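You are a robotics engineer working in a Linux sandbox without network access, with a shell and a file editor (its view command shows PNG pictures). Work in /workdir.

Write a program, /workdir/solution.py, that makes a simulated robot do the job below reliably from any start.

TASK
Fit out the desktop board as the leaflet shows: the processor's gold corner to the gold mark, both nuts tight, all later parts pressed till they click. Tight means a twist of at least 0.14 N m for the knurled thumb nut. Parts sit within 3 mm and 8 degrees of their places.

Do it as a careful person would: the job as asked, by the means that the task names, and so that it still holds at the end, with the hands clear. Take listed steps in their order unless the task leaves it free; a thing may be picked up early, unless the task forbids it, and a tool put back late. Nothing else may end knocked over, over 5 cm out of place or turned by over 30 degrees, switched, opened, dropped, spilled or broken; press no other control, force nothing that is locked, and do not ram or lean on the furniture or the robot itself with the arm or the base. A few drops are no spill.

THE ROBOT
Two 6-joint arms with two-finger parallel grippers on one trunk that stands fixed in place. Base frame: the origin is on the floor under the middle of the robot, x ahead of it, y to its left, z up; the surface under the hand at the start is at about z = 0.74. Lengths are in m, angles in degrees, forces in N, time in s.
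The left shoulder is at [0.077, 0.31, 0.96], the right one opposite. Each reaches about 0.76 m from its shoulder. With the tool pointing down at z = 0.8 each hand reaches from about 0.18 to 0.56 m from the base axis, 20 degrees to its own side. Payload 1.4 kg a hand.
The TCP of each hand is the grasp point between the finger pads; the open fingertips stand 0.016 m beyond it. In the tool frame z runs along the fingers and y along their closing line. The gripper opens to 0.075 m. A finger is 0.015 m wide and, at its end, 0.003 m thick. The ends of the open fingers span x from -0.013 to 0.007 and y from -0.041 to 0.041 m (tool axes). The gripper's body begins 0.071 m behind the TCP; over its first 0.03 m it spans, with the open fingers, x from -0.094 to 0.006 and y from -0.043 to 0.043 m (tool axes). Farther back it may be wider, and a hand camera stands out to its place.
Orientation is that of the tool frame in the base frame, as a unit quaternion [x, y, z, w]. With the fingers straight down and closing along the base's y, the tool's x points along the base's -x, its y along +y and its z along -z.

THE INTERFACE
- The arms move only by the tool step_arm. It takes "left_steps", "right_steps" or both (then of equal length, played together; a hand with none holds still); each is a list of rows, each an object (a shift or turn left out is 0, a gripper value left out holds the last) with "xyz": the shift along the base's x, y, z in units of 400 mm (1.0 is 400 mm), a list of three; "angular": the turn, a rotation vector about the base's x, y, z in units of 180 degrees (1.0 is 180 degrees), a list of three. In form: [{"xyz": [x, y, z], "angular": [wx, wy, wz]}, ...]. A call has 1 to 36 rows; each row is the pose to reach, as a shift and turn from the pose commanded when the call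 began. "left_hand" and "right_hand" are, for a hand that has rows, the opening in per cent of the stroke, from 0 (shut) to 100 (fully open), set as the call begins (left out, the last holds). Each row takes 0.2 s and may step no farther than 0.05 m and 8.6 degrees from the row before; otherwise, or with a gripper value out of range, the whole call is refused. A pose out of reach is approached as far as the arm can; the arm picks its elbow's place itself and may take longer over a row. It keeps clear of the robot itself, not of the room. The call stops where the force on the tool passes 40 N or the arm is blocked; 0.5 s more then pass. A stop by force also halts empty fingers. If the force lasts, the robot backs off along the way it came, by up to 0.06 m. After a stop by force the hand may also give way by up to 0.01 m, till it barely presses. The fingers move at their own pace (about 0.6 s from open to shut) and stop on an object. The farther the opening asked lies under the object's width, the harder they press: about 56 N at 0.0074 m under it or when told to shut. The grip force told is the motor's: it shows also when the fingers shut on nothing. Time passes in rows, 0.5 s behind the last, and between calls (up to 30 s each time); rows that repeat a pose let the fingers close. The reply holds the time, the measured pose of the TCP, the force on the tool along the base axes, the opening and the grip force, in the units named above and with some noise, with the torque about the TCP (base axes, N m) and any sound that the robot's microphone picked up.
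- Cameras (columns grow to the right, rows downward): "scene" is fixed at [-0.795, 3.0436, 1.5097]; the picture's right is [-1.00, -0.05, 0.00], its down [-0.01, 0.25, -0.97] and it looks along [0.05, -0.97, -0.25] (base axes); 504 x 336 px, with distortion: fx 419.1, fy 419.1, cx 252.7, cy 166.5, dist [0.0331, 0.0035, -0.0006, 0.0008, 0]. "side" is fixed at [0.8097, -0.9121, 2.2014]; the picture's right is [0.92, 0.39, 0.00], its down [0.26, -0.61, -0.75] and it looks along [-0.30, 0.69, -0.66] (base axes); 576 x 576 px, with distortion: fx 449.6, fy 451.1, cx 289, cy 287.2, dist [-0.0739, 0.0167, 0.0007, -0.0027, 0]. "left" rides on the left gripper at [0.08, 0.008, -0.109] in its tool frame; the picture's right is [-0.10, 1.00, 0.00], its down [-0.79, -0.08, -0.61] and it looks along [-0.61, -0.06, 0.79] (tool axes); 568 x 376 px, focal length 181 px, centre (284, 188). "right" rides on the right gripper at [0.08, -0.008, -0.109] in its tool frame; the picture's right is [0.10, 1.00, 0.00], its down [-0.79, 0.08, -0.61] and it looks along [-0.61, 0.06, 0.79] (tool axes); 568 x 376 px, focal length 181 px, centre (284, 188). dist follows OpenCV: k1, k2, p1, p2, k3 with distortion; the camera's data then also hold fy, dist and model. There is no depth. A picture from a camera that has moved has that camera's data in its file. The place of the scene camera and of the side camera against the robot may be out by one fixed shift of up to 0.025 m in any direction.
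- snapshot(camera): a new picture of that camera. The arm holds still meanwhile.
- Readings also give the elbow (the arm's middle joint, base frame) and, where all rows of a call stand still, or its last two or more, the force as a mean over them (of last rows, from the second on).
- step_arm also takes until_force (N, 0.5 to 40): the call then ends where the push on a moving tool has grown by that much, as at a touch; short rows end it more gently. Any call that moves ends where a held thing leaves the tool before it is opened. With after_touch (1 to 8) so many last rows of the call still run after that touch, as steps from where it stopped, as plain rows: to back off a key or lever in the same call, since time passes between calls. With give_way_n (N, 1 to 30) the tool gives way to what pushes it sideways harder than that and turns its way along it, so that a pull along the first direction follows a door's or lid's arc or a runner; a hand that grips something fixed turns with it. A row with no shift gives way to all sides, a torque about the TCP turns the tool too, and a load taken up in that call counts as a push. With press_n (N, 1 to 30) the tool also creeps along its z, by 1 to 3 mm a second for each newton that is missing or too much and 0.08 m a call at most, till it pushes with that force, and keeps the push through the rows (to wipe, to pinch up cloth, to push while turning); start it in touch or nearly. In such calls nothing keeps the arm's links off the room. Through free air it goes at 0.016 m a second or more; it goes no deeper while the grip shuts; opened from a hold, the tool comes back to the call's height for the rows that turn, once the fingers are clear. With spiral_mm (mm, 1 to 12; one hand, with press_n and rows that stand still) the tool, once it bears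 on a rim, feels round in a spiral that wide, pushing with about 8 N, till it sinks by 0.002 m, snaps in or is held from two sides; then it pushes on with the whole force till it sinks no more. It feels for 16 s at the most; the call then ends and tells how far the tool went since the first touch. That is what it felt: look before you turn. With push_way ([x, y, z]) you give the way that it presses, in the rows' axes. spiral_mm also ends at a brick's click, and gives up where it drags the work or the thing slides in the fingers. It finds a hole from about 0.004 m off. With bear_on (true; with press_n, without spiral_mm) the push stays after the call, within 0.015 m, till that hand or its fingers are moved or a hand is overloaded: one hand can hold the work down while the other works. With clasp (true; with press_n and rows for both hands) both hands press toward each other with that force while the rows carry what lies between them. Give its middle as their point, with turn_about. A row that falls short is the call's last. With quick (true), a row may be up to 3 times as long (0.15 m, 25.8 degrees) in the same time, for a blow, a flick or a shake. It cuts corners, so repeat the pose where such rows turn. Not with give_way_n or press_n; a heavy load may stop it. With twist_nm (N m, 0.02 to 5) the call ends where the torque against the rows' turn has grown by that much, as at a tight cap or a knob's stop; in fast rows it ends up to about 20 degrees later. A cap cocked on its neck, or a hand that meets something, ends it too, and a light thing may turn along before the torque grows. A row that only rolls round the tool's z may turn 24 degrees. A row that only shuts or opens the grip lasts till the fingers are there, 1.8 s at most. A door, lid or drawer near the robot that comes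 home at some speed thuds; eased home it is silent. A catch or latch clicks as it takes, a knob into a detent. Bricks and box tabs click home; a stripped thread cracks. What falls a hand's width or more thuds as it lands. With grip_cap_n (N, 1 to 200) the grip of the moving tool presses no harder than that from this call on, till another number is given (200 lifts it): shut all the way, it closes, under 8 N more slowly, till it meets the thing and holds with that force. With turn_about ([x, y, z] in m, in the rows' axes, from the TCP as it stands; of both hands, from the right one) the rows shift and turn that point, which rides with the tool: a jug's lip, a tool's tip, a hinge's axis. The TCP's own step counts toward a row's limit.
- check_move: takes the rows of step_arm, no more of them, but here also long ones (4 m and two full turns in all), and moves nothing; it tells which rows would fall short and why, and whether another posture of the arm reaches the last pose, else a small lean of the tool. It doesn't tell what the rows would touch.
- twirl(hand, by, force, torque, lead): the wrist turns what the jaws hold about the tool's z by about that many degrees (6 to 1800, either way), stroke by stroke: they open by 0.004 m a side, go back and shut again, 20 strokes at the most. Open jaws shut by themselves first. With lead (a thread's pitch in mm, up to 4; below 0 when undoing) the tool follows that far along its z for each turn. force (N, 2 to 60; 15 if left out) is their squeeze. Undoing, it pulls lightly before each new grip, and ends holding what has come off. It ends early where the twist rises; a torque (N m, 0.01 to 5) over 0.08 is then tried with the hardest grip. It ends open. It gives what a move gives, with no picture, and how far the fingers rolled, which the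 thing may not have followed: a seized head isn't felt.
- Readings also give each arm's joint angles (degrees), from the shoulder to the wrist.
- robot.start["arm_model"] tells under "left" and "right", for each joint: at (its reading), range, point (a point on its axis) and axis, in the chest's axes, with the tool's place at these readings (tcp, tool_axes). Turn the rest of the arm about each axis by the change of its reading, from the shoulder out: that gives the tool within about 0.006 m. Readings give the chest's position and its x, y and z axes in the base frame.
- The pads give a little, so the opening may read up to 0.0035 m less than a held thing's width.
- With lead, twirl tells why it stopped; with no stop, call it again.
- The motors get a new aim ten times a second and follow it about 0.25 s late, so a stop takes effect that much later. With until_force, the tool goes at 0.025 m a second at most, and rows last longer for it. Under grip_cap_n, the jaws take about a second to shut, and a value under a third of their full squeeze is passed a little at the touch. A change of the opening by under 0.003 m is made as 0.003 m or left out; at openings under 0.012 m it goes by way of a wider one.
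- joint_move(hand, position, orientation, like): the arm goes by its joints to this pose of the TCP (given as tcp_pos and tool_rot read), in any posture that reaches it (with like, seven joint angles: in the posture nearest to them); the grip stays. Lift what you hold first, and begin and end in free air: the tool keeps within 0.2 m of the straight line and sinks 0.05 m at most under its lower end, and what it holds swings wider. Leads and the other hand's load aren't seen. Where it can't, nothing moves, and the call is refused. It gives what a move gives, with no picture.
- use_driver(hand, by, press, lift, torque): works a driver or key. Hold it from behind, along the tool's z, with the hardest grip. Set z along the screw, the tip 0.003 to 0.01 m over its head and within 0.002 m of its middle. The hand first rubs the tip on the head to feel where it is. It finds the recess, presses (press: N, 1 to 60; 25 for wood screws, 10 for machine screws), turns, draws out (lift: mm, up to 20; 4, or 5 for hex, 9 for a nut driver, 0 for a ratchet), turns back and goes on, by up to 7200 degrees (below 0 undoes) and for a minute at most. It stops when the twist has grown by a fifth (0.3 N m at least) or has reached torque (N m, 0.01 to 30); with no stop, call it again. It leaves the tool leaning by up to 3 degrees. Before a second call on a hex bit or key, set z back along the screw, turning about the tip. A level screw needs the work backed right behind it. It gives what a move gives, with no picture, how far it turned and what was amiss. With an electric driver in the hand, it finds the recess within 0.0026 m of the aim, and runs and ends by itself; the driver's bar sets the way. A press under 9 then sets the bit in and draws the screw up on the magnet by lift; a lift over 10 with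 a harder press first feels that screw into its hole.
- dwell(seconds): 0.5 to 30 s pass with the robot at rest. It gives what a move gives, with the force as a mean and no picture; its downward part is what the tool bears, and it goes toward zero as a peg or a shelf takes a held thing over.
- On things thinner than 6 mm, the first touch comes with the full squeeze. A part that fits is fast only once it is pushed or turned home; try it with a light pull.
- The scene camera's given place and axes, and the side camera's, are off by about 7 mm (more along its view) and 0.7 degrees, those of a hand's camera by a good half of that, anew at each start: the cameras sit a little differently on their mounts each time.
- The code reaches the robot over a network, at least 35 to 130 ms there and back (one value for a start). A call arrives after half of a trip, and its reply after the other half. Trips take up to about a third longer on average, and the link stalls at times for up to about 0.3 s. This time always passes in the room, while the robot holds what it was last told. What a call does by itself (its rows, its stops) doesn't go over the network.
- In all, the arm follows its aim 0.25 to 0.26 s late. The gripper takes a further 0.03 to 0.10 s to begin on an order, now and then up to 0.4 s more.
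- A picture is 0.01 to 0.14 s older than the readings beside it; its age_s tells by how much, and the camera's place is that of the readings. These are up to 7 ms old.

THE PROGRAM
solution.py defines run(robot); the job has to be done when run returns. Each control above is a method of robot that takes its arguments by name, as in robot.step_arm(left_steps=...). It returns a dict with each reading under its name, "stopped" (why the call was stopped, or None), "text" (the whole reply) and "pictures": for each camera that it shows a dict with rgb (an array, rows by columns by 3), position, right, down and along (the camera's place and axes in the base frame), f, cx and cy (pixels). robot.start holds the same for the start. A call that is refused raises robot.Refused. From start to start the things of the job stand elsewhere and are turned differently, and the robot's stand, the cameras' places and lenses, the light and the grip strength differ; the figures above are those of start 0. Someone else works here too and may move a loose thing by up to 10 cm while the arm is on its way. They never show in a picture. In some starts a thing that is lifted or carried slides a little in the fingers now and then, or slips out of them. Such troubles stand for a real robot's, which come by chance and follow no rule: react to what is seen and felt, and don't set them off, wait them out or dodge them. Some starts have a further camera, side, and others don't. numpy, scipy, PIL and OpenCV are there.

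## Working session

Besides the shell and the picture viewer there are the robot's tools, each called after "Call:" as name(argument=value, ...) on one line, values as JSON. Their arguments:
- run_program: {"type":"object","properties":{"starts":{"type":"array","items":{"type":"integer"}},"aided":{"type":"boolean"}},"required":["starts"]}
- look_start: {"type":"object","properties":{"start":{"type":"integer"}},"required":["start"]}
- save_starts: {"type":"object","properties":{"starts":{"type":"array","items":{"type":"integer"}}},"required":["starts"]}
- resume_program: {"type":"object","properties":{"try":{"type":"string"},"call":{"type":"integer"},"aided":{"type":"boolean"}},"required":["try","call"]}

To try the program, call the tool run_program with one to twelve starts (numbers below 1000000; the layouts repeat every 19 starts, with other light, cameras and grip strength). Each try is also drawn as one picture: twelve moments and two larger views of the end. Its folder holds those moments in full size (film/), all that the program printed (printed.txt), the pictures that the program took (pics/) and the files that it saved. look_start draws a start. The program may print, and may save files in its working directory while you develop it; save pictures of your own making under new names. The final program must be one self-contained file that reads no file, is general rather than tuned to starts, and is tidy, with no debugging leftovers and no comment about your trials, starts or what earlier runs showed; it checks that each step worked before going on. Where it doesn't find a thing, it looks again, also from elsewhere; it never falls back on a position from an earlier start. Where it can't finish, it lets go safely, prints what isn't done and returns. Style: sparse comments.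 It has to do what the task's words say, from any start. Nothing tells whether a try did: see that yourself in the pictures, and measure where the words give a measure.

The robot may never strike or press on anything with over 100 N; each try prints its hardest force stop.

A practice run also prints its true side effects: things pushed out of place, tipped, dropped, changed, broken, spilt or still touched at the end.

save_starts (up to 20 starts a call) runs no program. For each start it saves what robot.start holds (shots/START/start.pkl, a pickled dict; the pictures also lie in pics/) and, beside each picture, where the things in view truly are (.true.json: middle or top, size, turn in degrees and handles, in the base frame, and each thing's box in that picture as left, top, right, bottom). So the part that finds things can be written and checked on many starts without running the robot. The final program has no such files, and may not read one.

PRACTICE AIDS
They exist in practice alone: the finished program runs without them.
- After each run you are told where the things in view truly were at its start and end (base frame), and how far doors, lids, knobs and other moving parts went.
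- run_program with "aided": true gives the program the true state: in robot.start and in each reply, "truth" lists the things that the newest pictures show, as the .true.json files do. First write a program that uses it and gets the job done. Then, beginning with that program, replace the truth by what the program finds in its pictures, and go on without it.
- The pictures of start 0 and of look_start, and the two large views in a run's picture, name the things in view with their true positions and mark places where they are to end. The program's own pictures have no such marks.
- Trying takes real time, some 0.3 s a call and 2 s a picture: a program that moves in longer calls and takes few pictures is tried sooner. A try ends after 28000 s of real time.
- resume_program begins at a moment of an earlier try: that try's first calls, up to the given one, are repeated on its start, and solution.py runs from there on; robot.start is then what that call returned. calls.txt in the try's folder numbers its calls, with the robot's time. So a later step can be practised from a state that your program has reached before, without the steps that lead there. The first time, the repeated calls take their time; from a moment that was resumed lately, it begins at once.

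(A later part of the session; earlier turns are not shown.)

View /workdir/v/a.png

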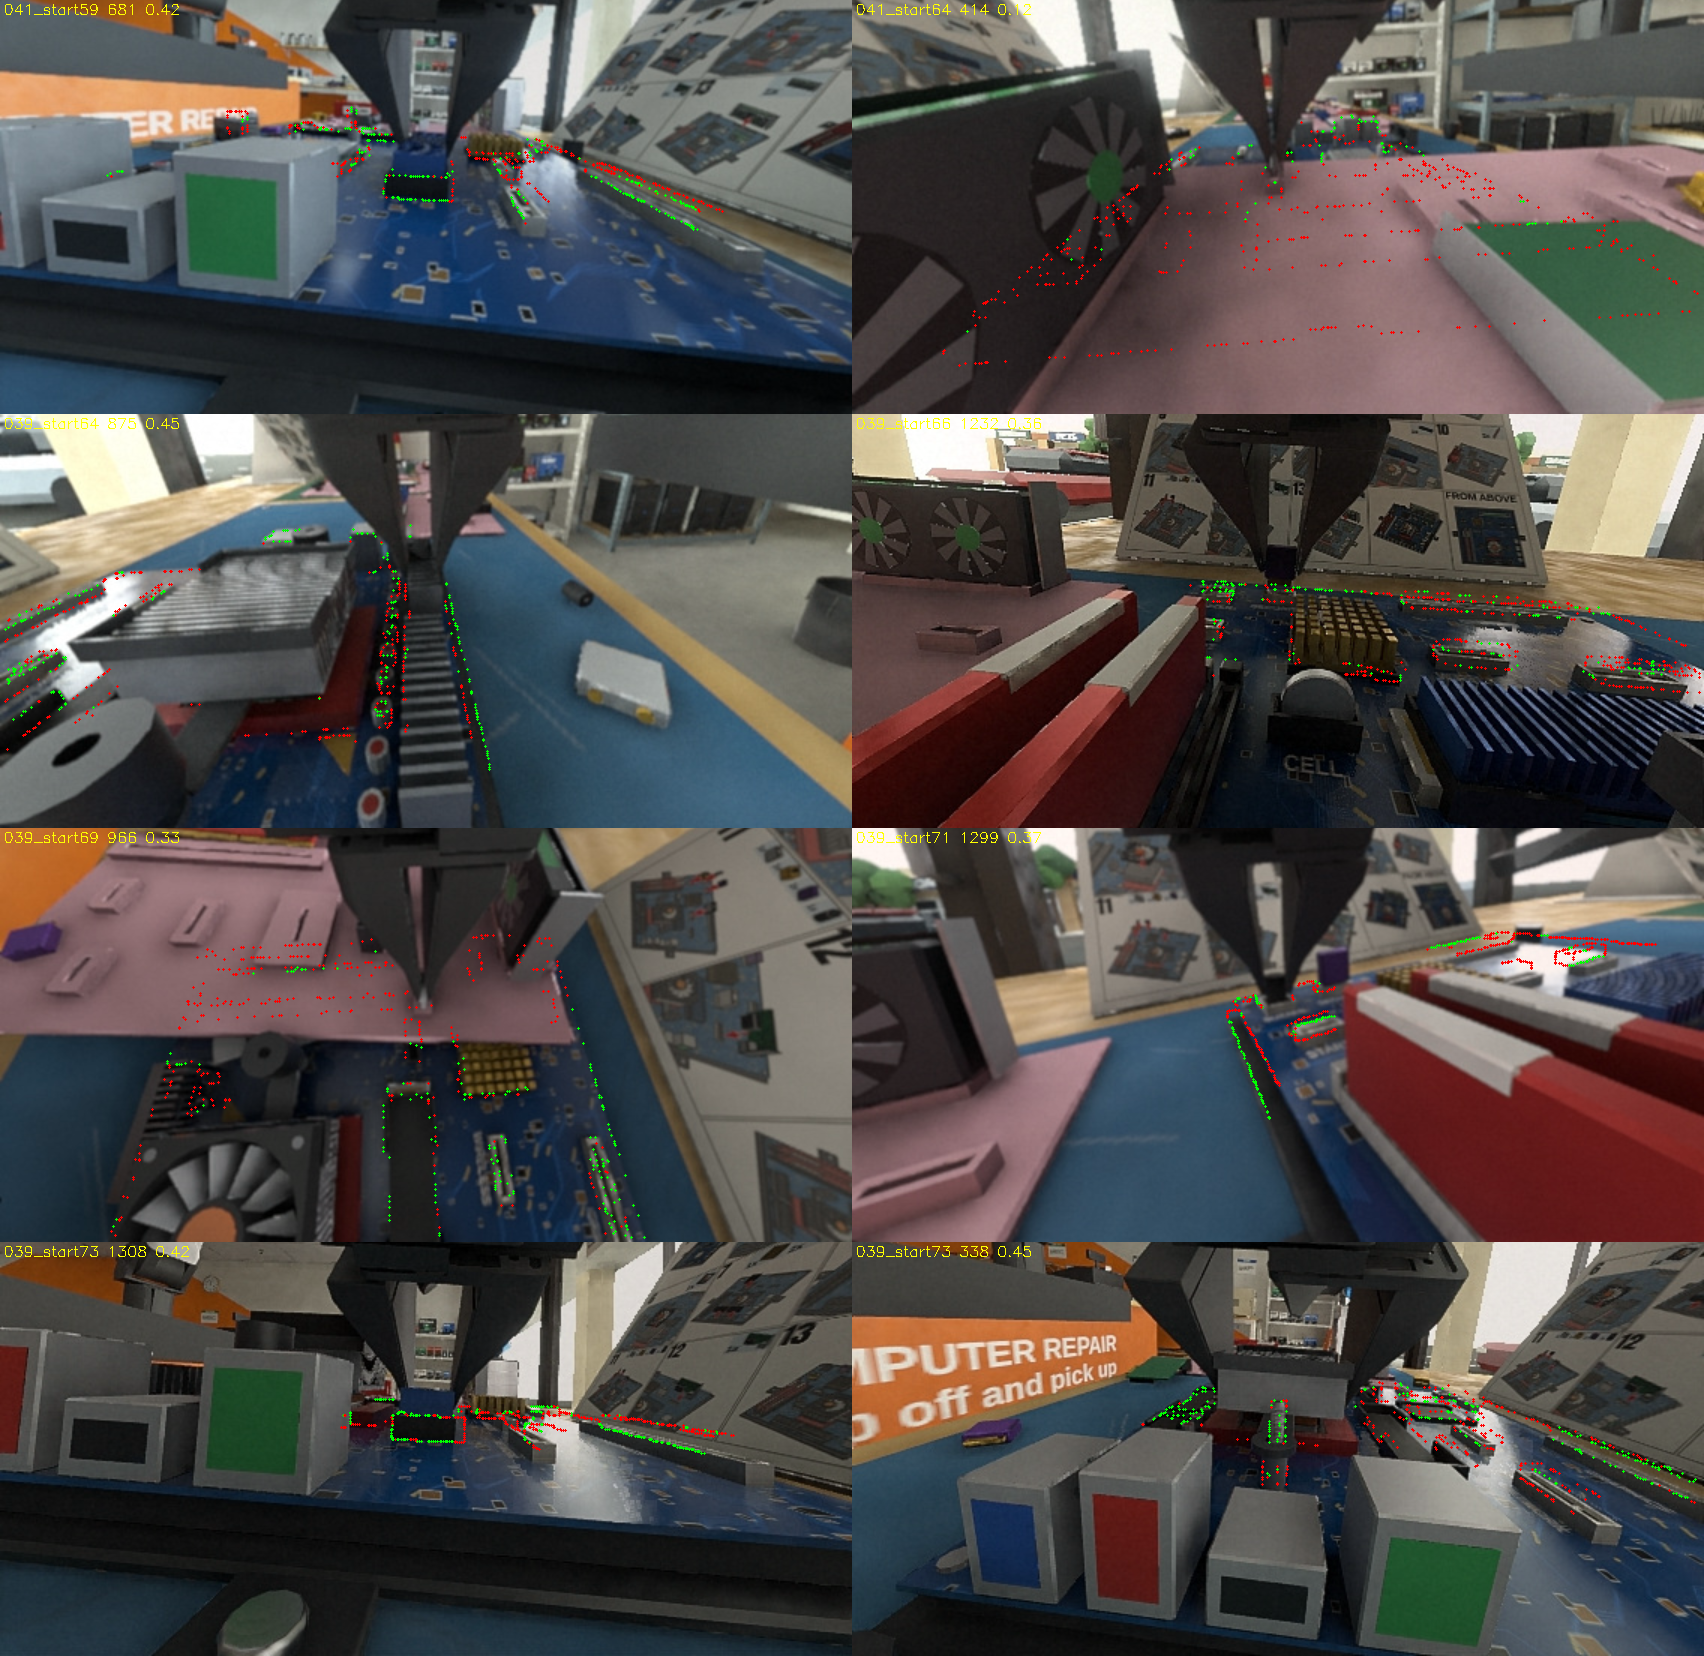

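```bash
cd /workdir; sed -n 1,14p src/b_render.py; sed -n 54,110p src/b_render.py | cut -c1-170
```

```text
# ---------------------------------------------------------------- solids and their pictures

WIDTH, HEIGHT, FOCAL = 568, 376, 181.0
CENTRE = np.array([283.5, 187.5])


class Solid:
    """A convex body within planes. One that isn't hard is only a mark on another."""

    def __init__(self, normals, offsets, corners, colour, hard=True):
        self.normals, self.offsets, self.corners, self.colour, self.hard = normals, offsets, corners, colour, hard


class Model:
    def __init__(self, solids):
        self.solids = solids
        self.normals = np.vstack([s.normals for s in solids])
        self.offsets = np.concatenate([s.offsets for s in solids])
        self.colours = np.vstack([np.tile(s.colour, (len(s.offsets), 1)) for s in solids]).astype(np.float32)
        self.ends = np.cumsum([0] + [len(s.offsets) for s in solids])
        self.bounds = np.array([(s.corners.min(0), s.corners.max(0)) for s in solids])
        self.boxes = np.array([list(itertools.product(*b.T)) for b in self.bounds])
        self.low, self.high = self.bounds[:, 0].min(0), self.bounds[:, 1].max(0)
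        self.middle = (self.low + self.high) / 2
        self.corners = np.vstack([s.corners for s in solids])
        self.hulls = [s.corners for s in solids if s.hard]


def project(camera, points):
    local = (points - camera[:3, 3]) @ camera[:3, :3]
    return local[..., :2] / np.maximum(local[..., 2:], 0.004) * FOCAL + CENTRE


def rays(camera, pixels):
    return np.concatenate([(pixels - CENTRE) / FOCAL, np.ones_like(pixels[..., :1])], -1) @ camera[:3, :3].T


def window(camera, points, margin):
    pixels = project(camera, points)
    low = np.clip(pixels.min(0) - margin, 0, (WIDTH, HEIGHT)).astype(int)
    high = np.clip(pixels.max(0) + margin + 1, 0, (WIDTH, HEIGHT)).astype(int)
    return (*low, *high)


def shade(normals):
    return 0.66 + 0.34 * normals[:, 2:]


def render(things, camera, frame, zoom=2):
    """Face colours, and the face, inverse depth and thing at each subpixel. things: (model, pose) pairs."""
    u0, v0, u1, v1 = frame
    size = np.array([u1 - u0, v1 - v0]) * zoom
    us, vs = [((start + (np.arange(n) + 0.5) / zoom - 0.5 - c) / FOCAL).astype(np.float32)
              for start, n, c in zip((u0, v0), size, CENTRE)]
    near = np.zeros(size[::-1], np.float32)
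    face = np.zeros(size[::-1], np.int32)
    colours, owners = [np.zeros((1, 3))], [-1]
    for index, (model, T) in enumerate(things):
        M = inv(camera) @ T
        normals = model.normals @ M[:3, :3].T
        offsets = model.offsets + normals @ M[:3, 3]
        planes = (normals / np.where(abs(offsets) < 1e-7, 1e-7, offsets)[:, None]).astype(np.float32)
        corners = model.boxes @ M[:3, :3].T + M[:3, 3]
        pixels = (project(np.eye(4), corners) - (u0, v0) + 0.5) * zoom
        lows, highs = np.clip(pixels.min(1), 0, size).astype(int), np.clip(pixels.max(1) + 1, 0, size).astype(int)
        for k in np.flatnonzero((highs > lows).all(1) & (corners[..., 2].max(1) > 0.004)):
            (a, b), (c, d) = lows[k], highs[k]
            ids = np.arange(model.ends[k], model.ends[k + 1])
            front = offsets[ids] <= -1e-7
            if not front.any():
```

```bash
cd /workdir; wc -l src/*.py; ls; cat mk.sh; cat tools/ed.py
```

```text
   161 src/a_geom.py
   131 src/b_render.py
   185 src/c_models.py
   160 src/d_track.py
   158 src/e_calib.py
   106 src/f_arm.py
    96 src/g_terrain.py
   208 src/h_find.py
   115 src/h_seek.py
    98 src/i_kinds.py
   183 src/j_scene.py
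   116 src/k_grasp.py
   172 src/l_plan.py
   260 src/m_hand.py
   279 src/n_look.py
   266 src/o_pick.py
   210 src/p_seat.py
   132 src/q_job.py
   125 src/z_dev.py
  3161 total
__pycache__
b.sh
boards.pkl
caldata.pkl
data
dev
e1.py
e2.py
e3.py
e4.py
e5.py
kin8.pkl
look.py
mk.sh
n.sh
pics
poses8.pkl
pv.py
runs
sfm.py
sfm8.pkl
shots
show.py
solution.py
src
start0
t100.py
t101.py
t102.py
t103.py
t104.py
t105.py
t106.py
t107.py
t108.py
t109.py
t110.py
t46.py
t50.py
t51.py
t52.py
t53.py
t54.py
t55.py
t56.py
t57.py
t58.py
t59.py
t60.py
t61.py
t62.py
t65.py
t66.py
t67.py
t68.py
t69.py
t70.py
t71.py
t72.py
t73.py
t74.py
t75.py
t76.py
t77.py
t78.py
t79.py
t80.py
t81.py
t82.py
t83.py
t84.py
t85.py
t86.py
t87.py
t88.py
t89.py
t90.py
t91.py
t92.py
t93.py
t94.py
t95.py
t96.py
t97.py
t98.py
t99.py
tab.py
tools
v
vw.py
x10.py
x11.py
x12.py
x13.py
x5.py
x6.py
x7.py
x8.py
x9.py
xlib.py
#!/bin/sh
cd /workdir; cat src/[a-z]_*.py "$@" > solution.py; python3 -m py_compile solution.py
def sub(f,a,b,n=1):
    s=open('/workdir/src/'+f).read();assert a in s,(f,a);open('/workdir/src/'+f,'w').write(s.replace(a,b) if n==0 else s.replace(a,b,n))
def between(f,a,b,new):
    s=open('/workdir/src/'+f).read();i=s.index(a);j=s.index(b,i+1) if b else len(s);open('/workdir/src/'+f,'w').write(s[:i]+new+s[j:])
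```

```bash
cd /workdir; cat src/a_geom.py src/d_track.py src/h_seek.py
```

```text
"""Fits out the desktop board with two arms, guided by the two hand cameras."""
import itertools
import re

import cv2
import numpy as np
from scipy.linalg import block_diag
from scipy.optimize import linprog
from scipy.spatial.transform import Rotation

MM = 1e-3
DEG = np.pi / 180
SIDE = {'left': 1, 'right': -1}
OTHER = {'left': 'right', 'right': 'left'}
X, Y, Z = np.eye(3)


# ---------------------------------------------------------------- geometry

def turn(axis, angle):
    """Rotation matrices about a coordinate axis, for one angle or an array of them."""
    c, s = np.cos(angle), np.sin(angle)
    R = np.zeros(np.shape(angle) + (3, 3))
    i, j = (axis + 1) % 3, (axis + 2) % 3
    R[..., axis, axis], R[..., i, i], R[..., j, j], R[..., j, i], R[..., i, j] = 1, c, c, s, -s
    return R


def rx(angle):
    return turn(0, angle)


def ry(angle):
    return turn(1, angle)


def rz(angle):
    return turn(2, angle)


def pose(R=np.eye(3), p=(0, 0, 0)):
    T = np.zeros(np.broadcast_shapes(np.shape(R)[:-2], np.shape(p)[:-1]) + (4, 4))
    T[..., :3, :3], T[..., :3, 3], T[..., 3, 3] = R, p, 1
    return T


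def inv(T):
    R = np.swapaxes(T[..., :3, :3], -1, -2)
    return pose(R, -(R @ T[..., :3, 3:])[..., 0])


def apply(T, points):
    return points @ np.swapaxes(T[..., :3, :3], -1, -2) + T[..., None, :3, 3].reshape(
        T.shape[:-2] + (1,) * (np.ndim(points) > 1) + (3,))


def rotvec(R):
    return Rotation.from_matrix(R).as_rotvec()


def rotmat(w):
    return Rotation.from_rotvec(w).as_matrix()


def moved(T, step):
    """T shifted by step[:3] and turned by step[3:] about its own origin, in the outer axes."""
    return pose(rotmat(step[3:]) @ T[:3, :3], T[:3, 3] + step[:3])


def shifted(T, shift):
    return pose(T[..., :3, :3], T[..., :3, 3] + shift)


def difference(A, B):
    """The step for which moved(B, step) is A."""
    return np.r_[A[:3, 3] - B[:3, 3], rotvec(A[:3, :3] @ B[:3, :3].T)]


def norm(v):
    return np.linalg.norm(v, axis=-1)


def spread(shift, angle):
    """A diagonal pose covariance from standard deviations in mm and degrees."""
    return np.diag(np.r_[np.ones(3) * shift * MM, np.ones(3) * angle * DEG] ** 2)


# ---------------------------------------------------------------- arm kinematics

TOOL = np.array([[0., 0, 1], [0, 1, 0], [-1, 0, 0]])
AXES = (2, 1, 1, 1, 2, 0)
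LINKS = np.array([(0.02, 0, 0), (0, 0, 0.264), (0.245, 0, 0.06), (0.074, 0, 0), (0, 0, 0), (0.1663, 0, -0.044)])
LOW = np.array([-140, -88, -60, -88, -88, -118]) * DEG
HIGH = np.array([140, 118, 66, 88, 88, 118]) * DEG
RAKE = ry(-0.95 * DEG)


def shoulder(side):
    return np.array([0.06, 0.3 * SIDE[side], 0.96])


def chain(side, q):
    """Tool pose, joint origins and joint axes, for one set of joint angles or an array of them."""
    p, R, origins, axes = shoulder(side) + 0 * q[..., :3], RAKE, [], []
    for j in range(6):
        R = R @ turn(AXES[j], q[..., j])
        origins.append(p)
        axes.append(R[..., AXES[j]])
        p = p + R @ LINKS[j]
    return pose(R @ TOOL, p), np.stack(origins, -2), np.stack(axes, -2)


def fk(side, q):
    return chain(side, q)[0]


def told_pose(side, q):
    """The tool's pose as the robot reckons it, which leaves out the rake of the arm's base."""
    T = fk(side, q)
    return pose(RAKE.T @ T[..., :3, :3], shoulder(side) + (T[..., :3, 3] - shoulder(side)) @ RAKE)


def jacobian(side, q, point=None):
    T, origins, axes = chain(side, q)
    return np.vstack([np.cross(axes, (T[:3, 3] if point is None else point) - origins).T, axes.T])


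def ik(side, T, error=np.zeros(6)):
    """Joint angles, and how far their readings are from the nearest limit, which is negative out of reach."""
    R = RAKE.T @ T[..., :3, :3] @ TOOL.T
    w = (T[..., :3, 3] - shoulder(side)) @ RAKE - R @ LINKS[5]
    base = np.arctan2(w[..., 1], w[..., 0])
    R = rz(-base) @ R
    pitch = np.arctan2(-R[..., 2, 0], R[..., 0, 0])
    x = np.hypot(w[..., 0], w[..., 1]) - LINKS[0, 0] - LINKS[3, 0] * np.cos(pitch)
    z = w[..., 2] + LINKS[3, 0] * np.sin(pitch)
    a, b = norm(LINKS[1]), norm(LINKS[2])
    cosine = (x * x + z * z - a * a - b * b) / (2 * a * b)
    bend = np.arccos(np.clip(cosine, -1, 1))
    upper = np.arctan2(x, z) - np.arctan2(b * np.sin(bend), a + b * np.cos(bend))
    straight = np.arctan2(LINKS[2, 0], LINKS[2, 2])
    elbow = bend - straight
    q = np.stack([base, upper, elbow, pitch - upper - elbow, np.arcsin(np.clip(R[..., 1, 0], -1, 1)),
                  np.arctan2(-R[..., 1, 2], R[..., 1, 1])], -1)
    room = np.minimum(q - error - LOW, HIGH + error - q)
    room[..., 2] = np.minimum(np.cos(LOW[2] + error[2] + straight) - cosine, HIGH[2] + error[2] - elbow)
    return q, room.min(-1)


def pointing(yaw=0.0, tilt=0.0, roll=0.0):
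    """Tool axes: fingers down, leaned by tilt toward the heading yaw, and rolled."""
    return rz(yaw) @ ry(-tilt) @ np.diag([-1., 1, -1]) @ rz(roll)


def weight_torque(side, q):
    T, origins, axes = chain(side, q)
    centres = np.array([origins[1:3].mean(0), origins[2:4].mean(0), 0.3 * origins[3] + 0.7 * origins[4],
                        apply(T, np.array([-0.044, 0, -0.15])), apply(T, np.array([-0.035, 0, -0.09]))])
    weights = -9.81 * np.array([1.4, 1.0, 0.45, 0.4, 0.65])[:, None] * Z
    return np.array([axes[j] @ np.cross(centres - origins[j], weights)[max(0, j - 1):].sum(0) for j in range(6)])


# ---------------------------------------------------------------- fitting a model to pictures

class View:
    """One picture of a hand camera with the state of its arm."""

    def __init__(self, side, rgb, q, lag, opening):
        self.side, self.pixels, self.q, self.lag, self.opening = side, rgb, q, lag, opening
        self.camera = self.tool = self.doubt = self.board = self.other = self.backdrop = self.strange = None
        self.hand = []
        self.gain = np.ones(3, np.float32)
        self.blocked = np.zeros((HEIGHT, WIDTH), np.uint8)

    def crop(self, frame):
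        return self.pixels[frame[1]:frame[3], frame[0]:frame[2]].astype(np.float32) / self.gain


def sample(image, points):
    flat = points.reshape(len(points), -1, 2).astype(np.float32)
    values = cv2.remap(image, flat[..., 0], flat[..., 1], cv2.INTER_LINEAR, borderMode=cv2.BORDER_REPLICATE)
    return values.reshape(points.shape[:-1] + image.shape[2:])


def surroundings(real, cover, scale=1.0):
    """The picture with the covered pixels filled in from around them."""
    known = cv2.erode((cover < 0.01).astype(np.float32), np.ones((2 * int(scale + 1) + 1,) * 2))
    total, weight = 1e-6 * real.mean((0, 1)), 1e-6
    for sigma, share in ((2.5 * scale, 1), (8 * scale, 0.02)):
        total = total + share * blur(real * known[..., None], sigma)
        weight = weight + share * blur(known, sigma)[..., None]
    return total / weight


def tint(colours, face, zoom, behind, real, usable):
    """Draws the face colours toward those in the picture."""
    rows = face.ravel()
    fine = lambda image: cv2.resize(image, face.shape[::-1], interpolation=cv2.INTER_NEAREST)
    area = np.bincount(rows, fine(usable.astype(np.float32)).ravel(), len(colours))[:, None] / zoom ** 2
    fitted = colours.copy()
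    for _ in range(3):
        miss = (real - blur(shrink(fitted[face], zoom) + behind, 0.6)) * usable[..., None]
        sums = np.stack([np.bincount(rows, fine(miss[..., c].copy()).ravel(), len(colours)) for c in range(3)], 1)
        fitted[1:] += ((1.3 * sums / zoom ** 2 + 1.5 * (colours - fitted)) / (area + 3))[1:]
    return fitted


class Edges:
    """Points on the visible edges of a model, each with its likeliest offsets in the picture."""

    STEP, HALF, NEAREST = 0.5, 6, 0.085

    def __init__(self, view, model, T, others, reach, scale=1.0, adapt=False):
        self.camera, self.count = view.camera, 0
        frame = window(view.camera, apply(T, model.corners), reach + 6 * scale)
        if min(frame[2] - frame[0], frame[3] - frame[1]) < 8:
            return
        zoom = 3 if (frame[2] - frame[0]) * (frame[3] - frame[1]) < 16000 else 2
        colours, face, near, owner = render([(model, T)] + others, view.camera, frame, zoom)
        real, cover = view.crop(frame), shrink(owner >= 0, zoom)
        behind = (1 - cover)[..., None] * surroundings(real, cover, scale)
        if adapt:
            colours = tint(colours, face, zoom, behind, real, view.blocked[frame[1]:frame[3], frame[0]:frame[2]] == 0)
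        expected = blur(shrink(colours[face], zoom) + behind, 0.8 * scale)
        real = blur(real, 0.8 * np.sqrt(scale ** 2 - 0.6))
        kernel = np.ones((2 * zoom + 1,) * 2)
        own, rest = [cv2.dilate(near * mask, kernel)[zoom // 2::zoom, zoom // 2::zoom] for mask in (owner == 0, owner > 0)]
        usable = (own > 0) & (own < 1 / self.NEAREST) & (rest < own * 1.002) & (view.blocked[frame[1]:frame[3], frame[0]:frame[2]] == 0)
        usable[:3], usable[-3:], usable[:, :3], usable[:, -3:] = False, False, False, False
        at, normals = self.strongest(expected, usable, scale, 500)
        self.count = len(at)
        if self.count:
            self.pixels, self.normals, self.scale = at + frame[:2], normals, scale
            depth = 1 / own[at[:, 1].astype(int), at[:, 0].astype(int)]
            self.points = apply(inv(T), view.camera[:3, 3] + rays(view.camera, self.pixels) * depth[:, None])
            self.match(expected, real, at, reach)

    @staticmethod
    def strongest(image, usable, scale, most):
        gx, gy = [cv2.Scharr(image, cv2.CV_32F, *d) / 32 for d in ((1, 0), (0, 1))]
        xx, yy, xy = (gx * gx).sum(2), (gy * gy).sum(2), (gx * gy).sum(2)
        strength = np.sqrt(xx + yy) * scale / np.sqrt(abs(image.mean(2)) + 20)
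        v, u = np.random.default_rng(0).permutation(np.argwhere(usable & (strength > 0.55)))[:12 * most].T
        at = np.c_[u, v].astype(float)
        if not len(at):
            return at, at
        angle = 0.5 * np.arctan2(2 * xy[v, u], xx[v, u] - yy[v, u])
        normals = np.c_[np.cos(angle), np.sin(angle)]
        keep = np.flatnonzero((strength[v, u] >= sample(strength, at + normals)) &
                              (strength[v, u] >= sample(strength, at - normals)))[:most]
        return at[keep], normals[keep]

    def match(self, expected, real, at, reach):
        step = self.STEP * self.scale
        n = int(np.ceil(reach / step)) + 1
        along = self.normals[:, ::-1] * (1, -1) * self.scale

        def profiles(image, half):
            line = at[:, None] + self.normals[:, None] * (np.arange(-half, half + 1) * step)[:, None]
            return sum(sample(image, line + k * along[:, None]) for k in (-1, 0, 1)) / 3

        weights = np.exp(-0.5 * (np.arange(-self.HALF, self.HALF + 1) / 3.2) ** 2).astype(np.float32)
        weights /= weights.sum()
        want = profiles(expected, self.HALF).transpose(0, 2, 1)
        seen = np.lib.stride_tricks.sliding_window_view(profiles(real, self.HALF + n), len(weights), 1)
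        want, seen = want - (want @ weights)[..., None], seen - (seen @ weights)[..., None]
        power = ((want ** 2) @ weights).sum(1)[:, None]
        score = np.einsum('nck,nsck->ns', want * weights, seen) / np.sqrt(
            power * (((seen ** 2) @ weights).sum(2) + 0.06 * power + 6))
        left, middle, right = score[:, :-2], score[:, 1:-1], score[:, 2:]
        peaks = np.where((middle >= left) & (middle > right), middle, 0)
        offsets = (np.arange(1 - n, n) + 0.5 * (right - left) / np.maximum(2 * middle - left - right, 1e-6)) * step
        best = np.argsort(-peaks, 1)[:, :3]
        self.offsets = np.take_along_axis(offsets, best, 1)
        self.quality = np.clip((np.take_along_axis(peaks, best, 1) - 0.4) / 0.5, 0, 1) ** 2

    def linearise(self, T):
        """Present offsets of the points, and their change with a step of the model."""
        world = apply(T, self.points)
        local = (world - self.camera[:3, 3]) @ self.camera[:3, :3]
        ray = local[:, :2] / local[:, 2:]
        slope = np.c_[self.normals, -(self.normals * ray).sum(1)] * FOCAL / local[:, 2:] @ self.camera[:3, :3].T
        offsets = ((ray * FOCAL + CENTRE - self.pixels) * self.normals).sum(1)
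        return offsets, np.c_[slope, np.cross(world - T[:3, 3], slope)]


class Fit:
    """The pose that best fits the edges, its covariance, and the share of edges that agree.

    slack: the share by which a thing's apparent size may deceive about its distance."""

    def __init__(self, model, prior, covariance, views, others=(), rounds=(1, 1), start=None, slack=0.0):
        self.T, self.covariance = (prior if start is None else start), covariance
        self.information, self.share, self.count = np.zeros((6, 6)), 0.0, 0
        for k, scale in enumerate(rounds):
            reach = scale * (6 if k == 0 or scale > 1 else 3)
            sets = [Edges(v, model, self.T, list(others(v) if callable(others) else others), reach, scale,
                          scale == 1 and (k > 0 or len(rounds) == 1)) for v in views]
            sets = [e for e in sets if e.count]
            if not sets:
                return
            self.solve(sets, prior, block_diag(np.linalg.inv(covariance), np.eye(len(sets))), scale, reach / 2, slack)

    def solve(self, sets, prior, precision, scale, width, slack):
        offsets, quality = np.vstack([e.offsets for e in sets]), np.vstack([e.quality for e in sets])
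        sights, depths = [slack * (apply(self.T, e.points.mean(0)) - e.camera[:3, 3]) for e in sets], np.zeros(len(sets))
        for sigma in np.r_[np.geomspace(width, 0.45 * scale, 6), [0.45 * scale] * 2]:
            now, slopes = zip(*[e.linearise(shifted(self.T, depth * sight)) for e, depth, sight in zip(sets, depths, sights)])
            J = np.c_[np.vstack(slopes), block_diag(*[J[:, :3] @ sight[:, None] for J, sight in zip(slopes, sights)])]
            error = offsets - np.concatenate(now)[:, None]
            likely = quality * np.exp(-0.5 * (error / sigma) ** 2)
            likely /= likely.sum(1, keepdims=True) + 0.15
            weight = likely.sum(1)
            noise = (2.2 * sigma) ** 2
            information = (J.T * weight) @ J / noise
            covariance = np.linalg.inv(information + precision)
            step = covariance @ (J.T @ (likely * error).sum(1) / noise + precision @ np.r_[difference(prior, self.T), -depths])
            self.T, depths = moved(self.T, step[:6]), depths + step[6:]
        self.information, self.covariance = information[:6, :6], covariance[:6, :6]
        self.share, self.count = weight.mean() * 1.15, weight.sum()



# ---------------------------------------------------------------- finding a part's pose from a rough guess

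class Pattern:
    """What a part looks like in one view, for rating many poses near a given one."""

    def __init__(self, kind, T, view, others, reach):
        self.kind, self.camera, self.count = kind, view.camera, 0
        self.frame = frame = window(view.camera, apply(T, kind.model.corners), reach)
        if min(frame[2] - frame[0], frame[3] - frame[1]) < 12:
            return
        colours, face, near, _ = render([(kind.plain, T)], view.camera, frame)
        colours[0] = 400
        drawn = blur(shrink(colours[face], 2), 0.7)
        at, normals = Edges.strongest(drawn, np.ones(drawn.shape[:2], bool), 1, 200)
        if len(at) < 8:
            return
        depth = 1 / np.maximum(cv2.dilate(near, np.ones((7, 7)))[2 * at[:, 1].astype(int), 2 * at[:, 0].astype(int)], 1)
        edges = apply(inv(T), view.camera[:3, 3] + rays(view.camera, at + frame[:2]) * depth[:, None])
        doubled = np.c_[normals[:, 0] ** 2 - normals[:, 1] ** 2, 2 * normals[:, 0] * normals[:, 1]]
        weights = 1 / (np.exp(-norm(at[:, None] - at) ** 2 / 60) * (1.2 + doubled @ doubled.T)).sum(1) ** 0.7
        self.doubled, self.count = np.float32(doubled * weights[:, None] / weights.sum()), len(at)
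        inside = np.argwhere(cv2.erode(np.uint8(face > 0), np.ones((3, 3))))
        inside = np.random.default_rng(0).permutation(inside if len(inside) else np.argwhere(face > 0))[:80]
        faces = apply(inv(T), view.camera[:3, 3] + rays(view.camera, (inside[:, ::-1] - 0.5) / 2 + frame[:2]) / near[tuple(inside.T)][:, None])
        self.points = np.float32(np.vstack([edges, faces]).T)
        palette, self.shades = np.unique(kind.plain.colours[face[tuple(inside.T)] - 1], axis=0, return_inverse=True)
        self.read(view, others, palette)

    def read(self, view, others, palette):
        """Maps of the picture: the way its edges run, how well it goes with each colour, and what hides the part."""
        image, frame = view.crop(self.frame), self.frame
        gx, gy = [cv2.Scharr(blur(np.sqrt(image + 8), 0.7), cv2.CV_32F, *d) / 32 for d in ((1, 0), (0, 1))]
        xx, yy, xy = (gx * gx).sum(2), (gy * gy).sum(2), (gx * gy).sum(2)
        ways = np.dstack([xx - yy, 2 * xy]) / (xx + yy + 0.06)[..., None]
        seen = tones(blur(image, 0.6))
        alike = np.array([np.exp(likeness(seen, 0.8 * colour, 0.7, 0.35, 0.1) / 2) for colour in palette])
        alike -= alike.mean((1, 2), keepdims=True)
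        front = render(others, view.camera, frame, 1)[2] + 1000 * np.float32(view.blocked[frame[1]:frame[3], frame[0]:frame[2]])
        border = ((1, 1), (1, 1))
        self.ways = [np.pad(w, border + ((0, 0),)) for w in (1.5 * blur(ways, 1.8), ways)]
        self.alike, self.front = np.pad(alike, ((0, 0),) + border), np.pad(front, border)

    def rate(self, poses, fine):
        """How well the edges and colours agree, and the share of the edges that is in sight."""
        M, n = np.float32(inv(self.camera) @ poses), self.count
        local = M[:, :3, :3] @ self.points + M[:, :3, 3:]
        near = 1 / np.maximum(local[:, 2], 0.004)
        u, v = [np.clip(local[:, k] * near * FOCAL + np.float32(CENTRE[k] - self.frame[k] + 1.5), 0,
                        self.front.shape[1 - k] - 1).astype(np.int32) for k in (0, 1)]
        shown = self.front[v, u] < near * 1.005
        edges = np.einsum('pnk,nk->pn', self.ways[fine][v[:, :n], u[:, :n]], self.doubled)
        colours = self.alike[self.shades.ravel(), v[:, n:], u[:, n:]] * shown[:, n:]
        return np.array([(edges * shown[:, :n]).sum(1) + colours.mean(1) / 2, shown[:, :n] @ norm(self.doubled)])


def seek(kind, prior, narrow, wide, views, others):
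    """The best fit of a part's pose. It most likely lies within the narrow covariance, else within the wide one.

    The fit's look tells how well it agrees with what is in sight, and seen how much of the part that is."""
    root, chance = np.linalg.cholesky(wide), np.random.default_rng(0)
    place = lambda steps: pose(rotmat(steps @ root[3:].T) @ prior[:3, :3], prior[:3, 3] + steps @ root[:3].T)
    corners = kind.model.boxes.reshape(-1, 3)[::1 + len(kind.model.boxes) // 3]
    pixels = lambda poses: np.hstack([project(v.camera, apply(poses, corners)) for v in views])
    motion = (pixels(place(np.eye(6))) - pixels(prior[None])).reshape(6, -1)
    metric = 2 * motion @ motion.T / motion.shape[1]
    patterns = [Pattern(kind, prior, v, others(v), min(6 + 2 * np.sqrt(np.trace(metric)), 40)) for v in views]
    rated = lambda poses, fine: np.array([np.zeros((2, len(poses)))] + [p.rate(poses, fine) for p in patterns if p.count])

    def rate(steps, fine):
        agreement, seen = rated(place(steps), fine).sum(0) / len(views)
        return agreement - 0.25 * seen - 0.006 * (steps ** 2).sum(1)

    def distinct(steps, scores, apart, count):
        kept = []
        while len(kept) < count and np.isfinite(scores.max()):
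            kept.append(scores.argmax())
            gaps = steps - steps[kept[-1]]
            scores = np.where(((gaps @ metric) * gaps).sum(1) < apart ** 2, -np.inf, scores)
        return steps[kept]

    steps = chance.normal(size=(1200, 6)) * np.linspace(0, 1.5, 1200)[:, None]
    steps = distinct(steps, rate(steps, 0), 2, 30)
    for size, fine, count in ((1.3, 0, 30), (1, 0, 16), (0.7, 1, 16), (0.5, 1, 10), (0.35, 1, 10)):
        shakes = chance.normal(size=(len(steps), 20, 6)) @ np.linalg.cholesky(np.linalg.inv(metric / size ** 2 + 6 * np.eye(6))).T
        tries = steps[:, None] + shakes * np.minimum(np.arange(20) / 10, 1)[:, None]
        scores = rate(tries.reshape(-1, 6), fine).reshape(len(steps), -1)
        steps = distinct(tries[np.arange(len(steps)), scores.argmax(1)], scores.max(1), 1.2, count)
    scores = rate(steps, 1)
    fits = [Fit(kind.model, prior, wide, views, others, (1, 1), T) for T in place(steps[scores > scores.max() - 0.08][:2])]
    fits.append(Fit(kind.model, prior, narrow, views, others, (1, 1)))
    for fit in fits:
        agreement, seen = rated(fit.T[None], 1)[..., 0].T
        fit.look, fit.seen, fit.surprise = agreement.sum() / (seen.sum() + 0.08), seen.max(), fit is not fits[-1]
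        fit.worth = rate(np.linalg.solve(root, difference(fit.T, prior))[None], 1)[0] + fit.share / 3 - 0.09 * fit.surprise
        fit.sure = fit.look > 0.33 and fit.look + fit.share / 2 > 0.72 + 0.1 * fit.surprise and fit.seen > 0.15
    return max(fits, key=lambda f: f.worth)


def dot_up(kind, T, views, others):
    """The buzzer's pose, turned end for end if the pictures show its dot on the other end. Other parts stay as they are."""
    vote, model = 0, kind.model
    rings = np.array([r * rz(a * 30 * DEG)[0] for r in (0, 0.001, 0.002, 0.0042) for a in range(12)])
    for view, end in itertools.product(views * (kind.name == 'buzzer'), (1, -1)):
        points = apply(T, rings + model.middle + end * (model.high[2] - model.middle[2]) * Z)
        back, frame = view.camera[:3, 3] - points[0], window(view.camera, points, 2)
        facing = end * T[:3, 2] @ back / norm(back)
        if facing > 0.4 and in_sight(view, points, view.blocked).all():
            u, v = np.round(project(view.camera, points) - frame[:2]).astype(int).T
            if render(others(view), view.camera, frame, 1)[2][v, u].max() < 1 / apply(inv(view.camera), points)[:, 2].min():
                grey = view.crop(frame).mean(2)[v, u]
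                vote += end * facing * np.clip(np.log(grey[:36].max() / np.median(grey[36:]) / 1.45), -0.2, 0.3)
                note('dot', end, facing, grey[:36].max(), np.median(grey[36:]))
    return T @ pose(rx(np.pi), 2 * model.middle) if vote < -0.04 else T
```

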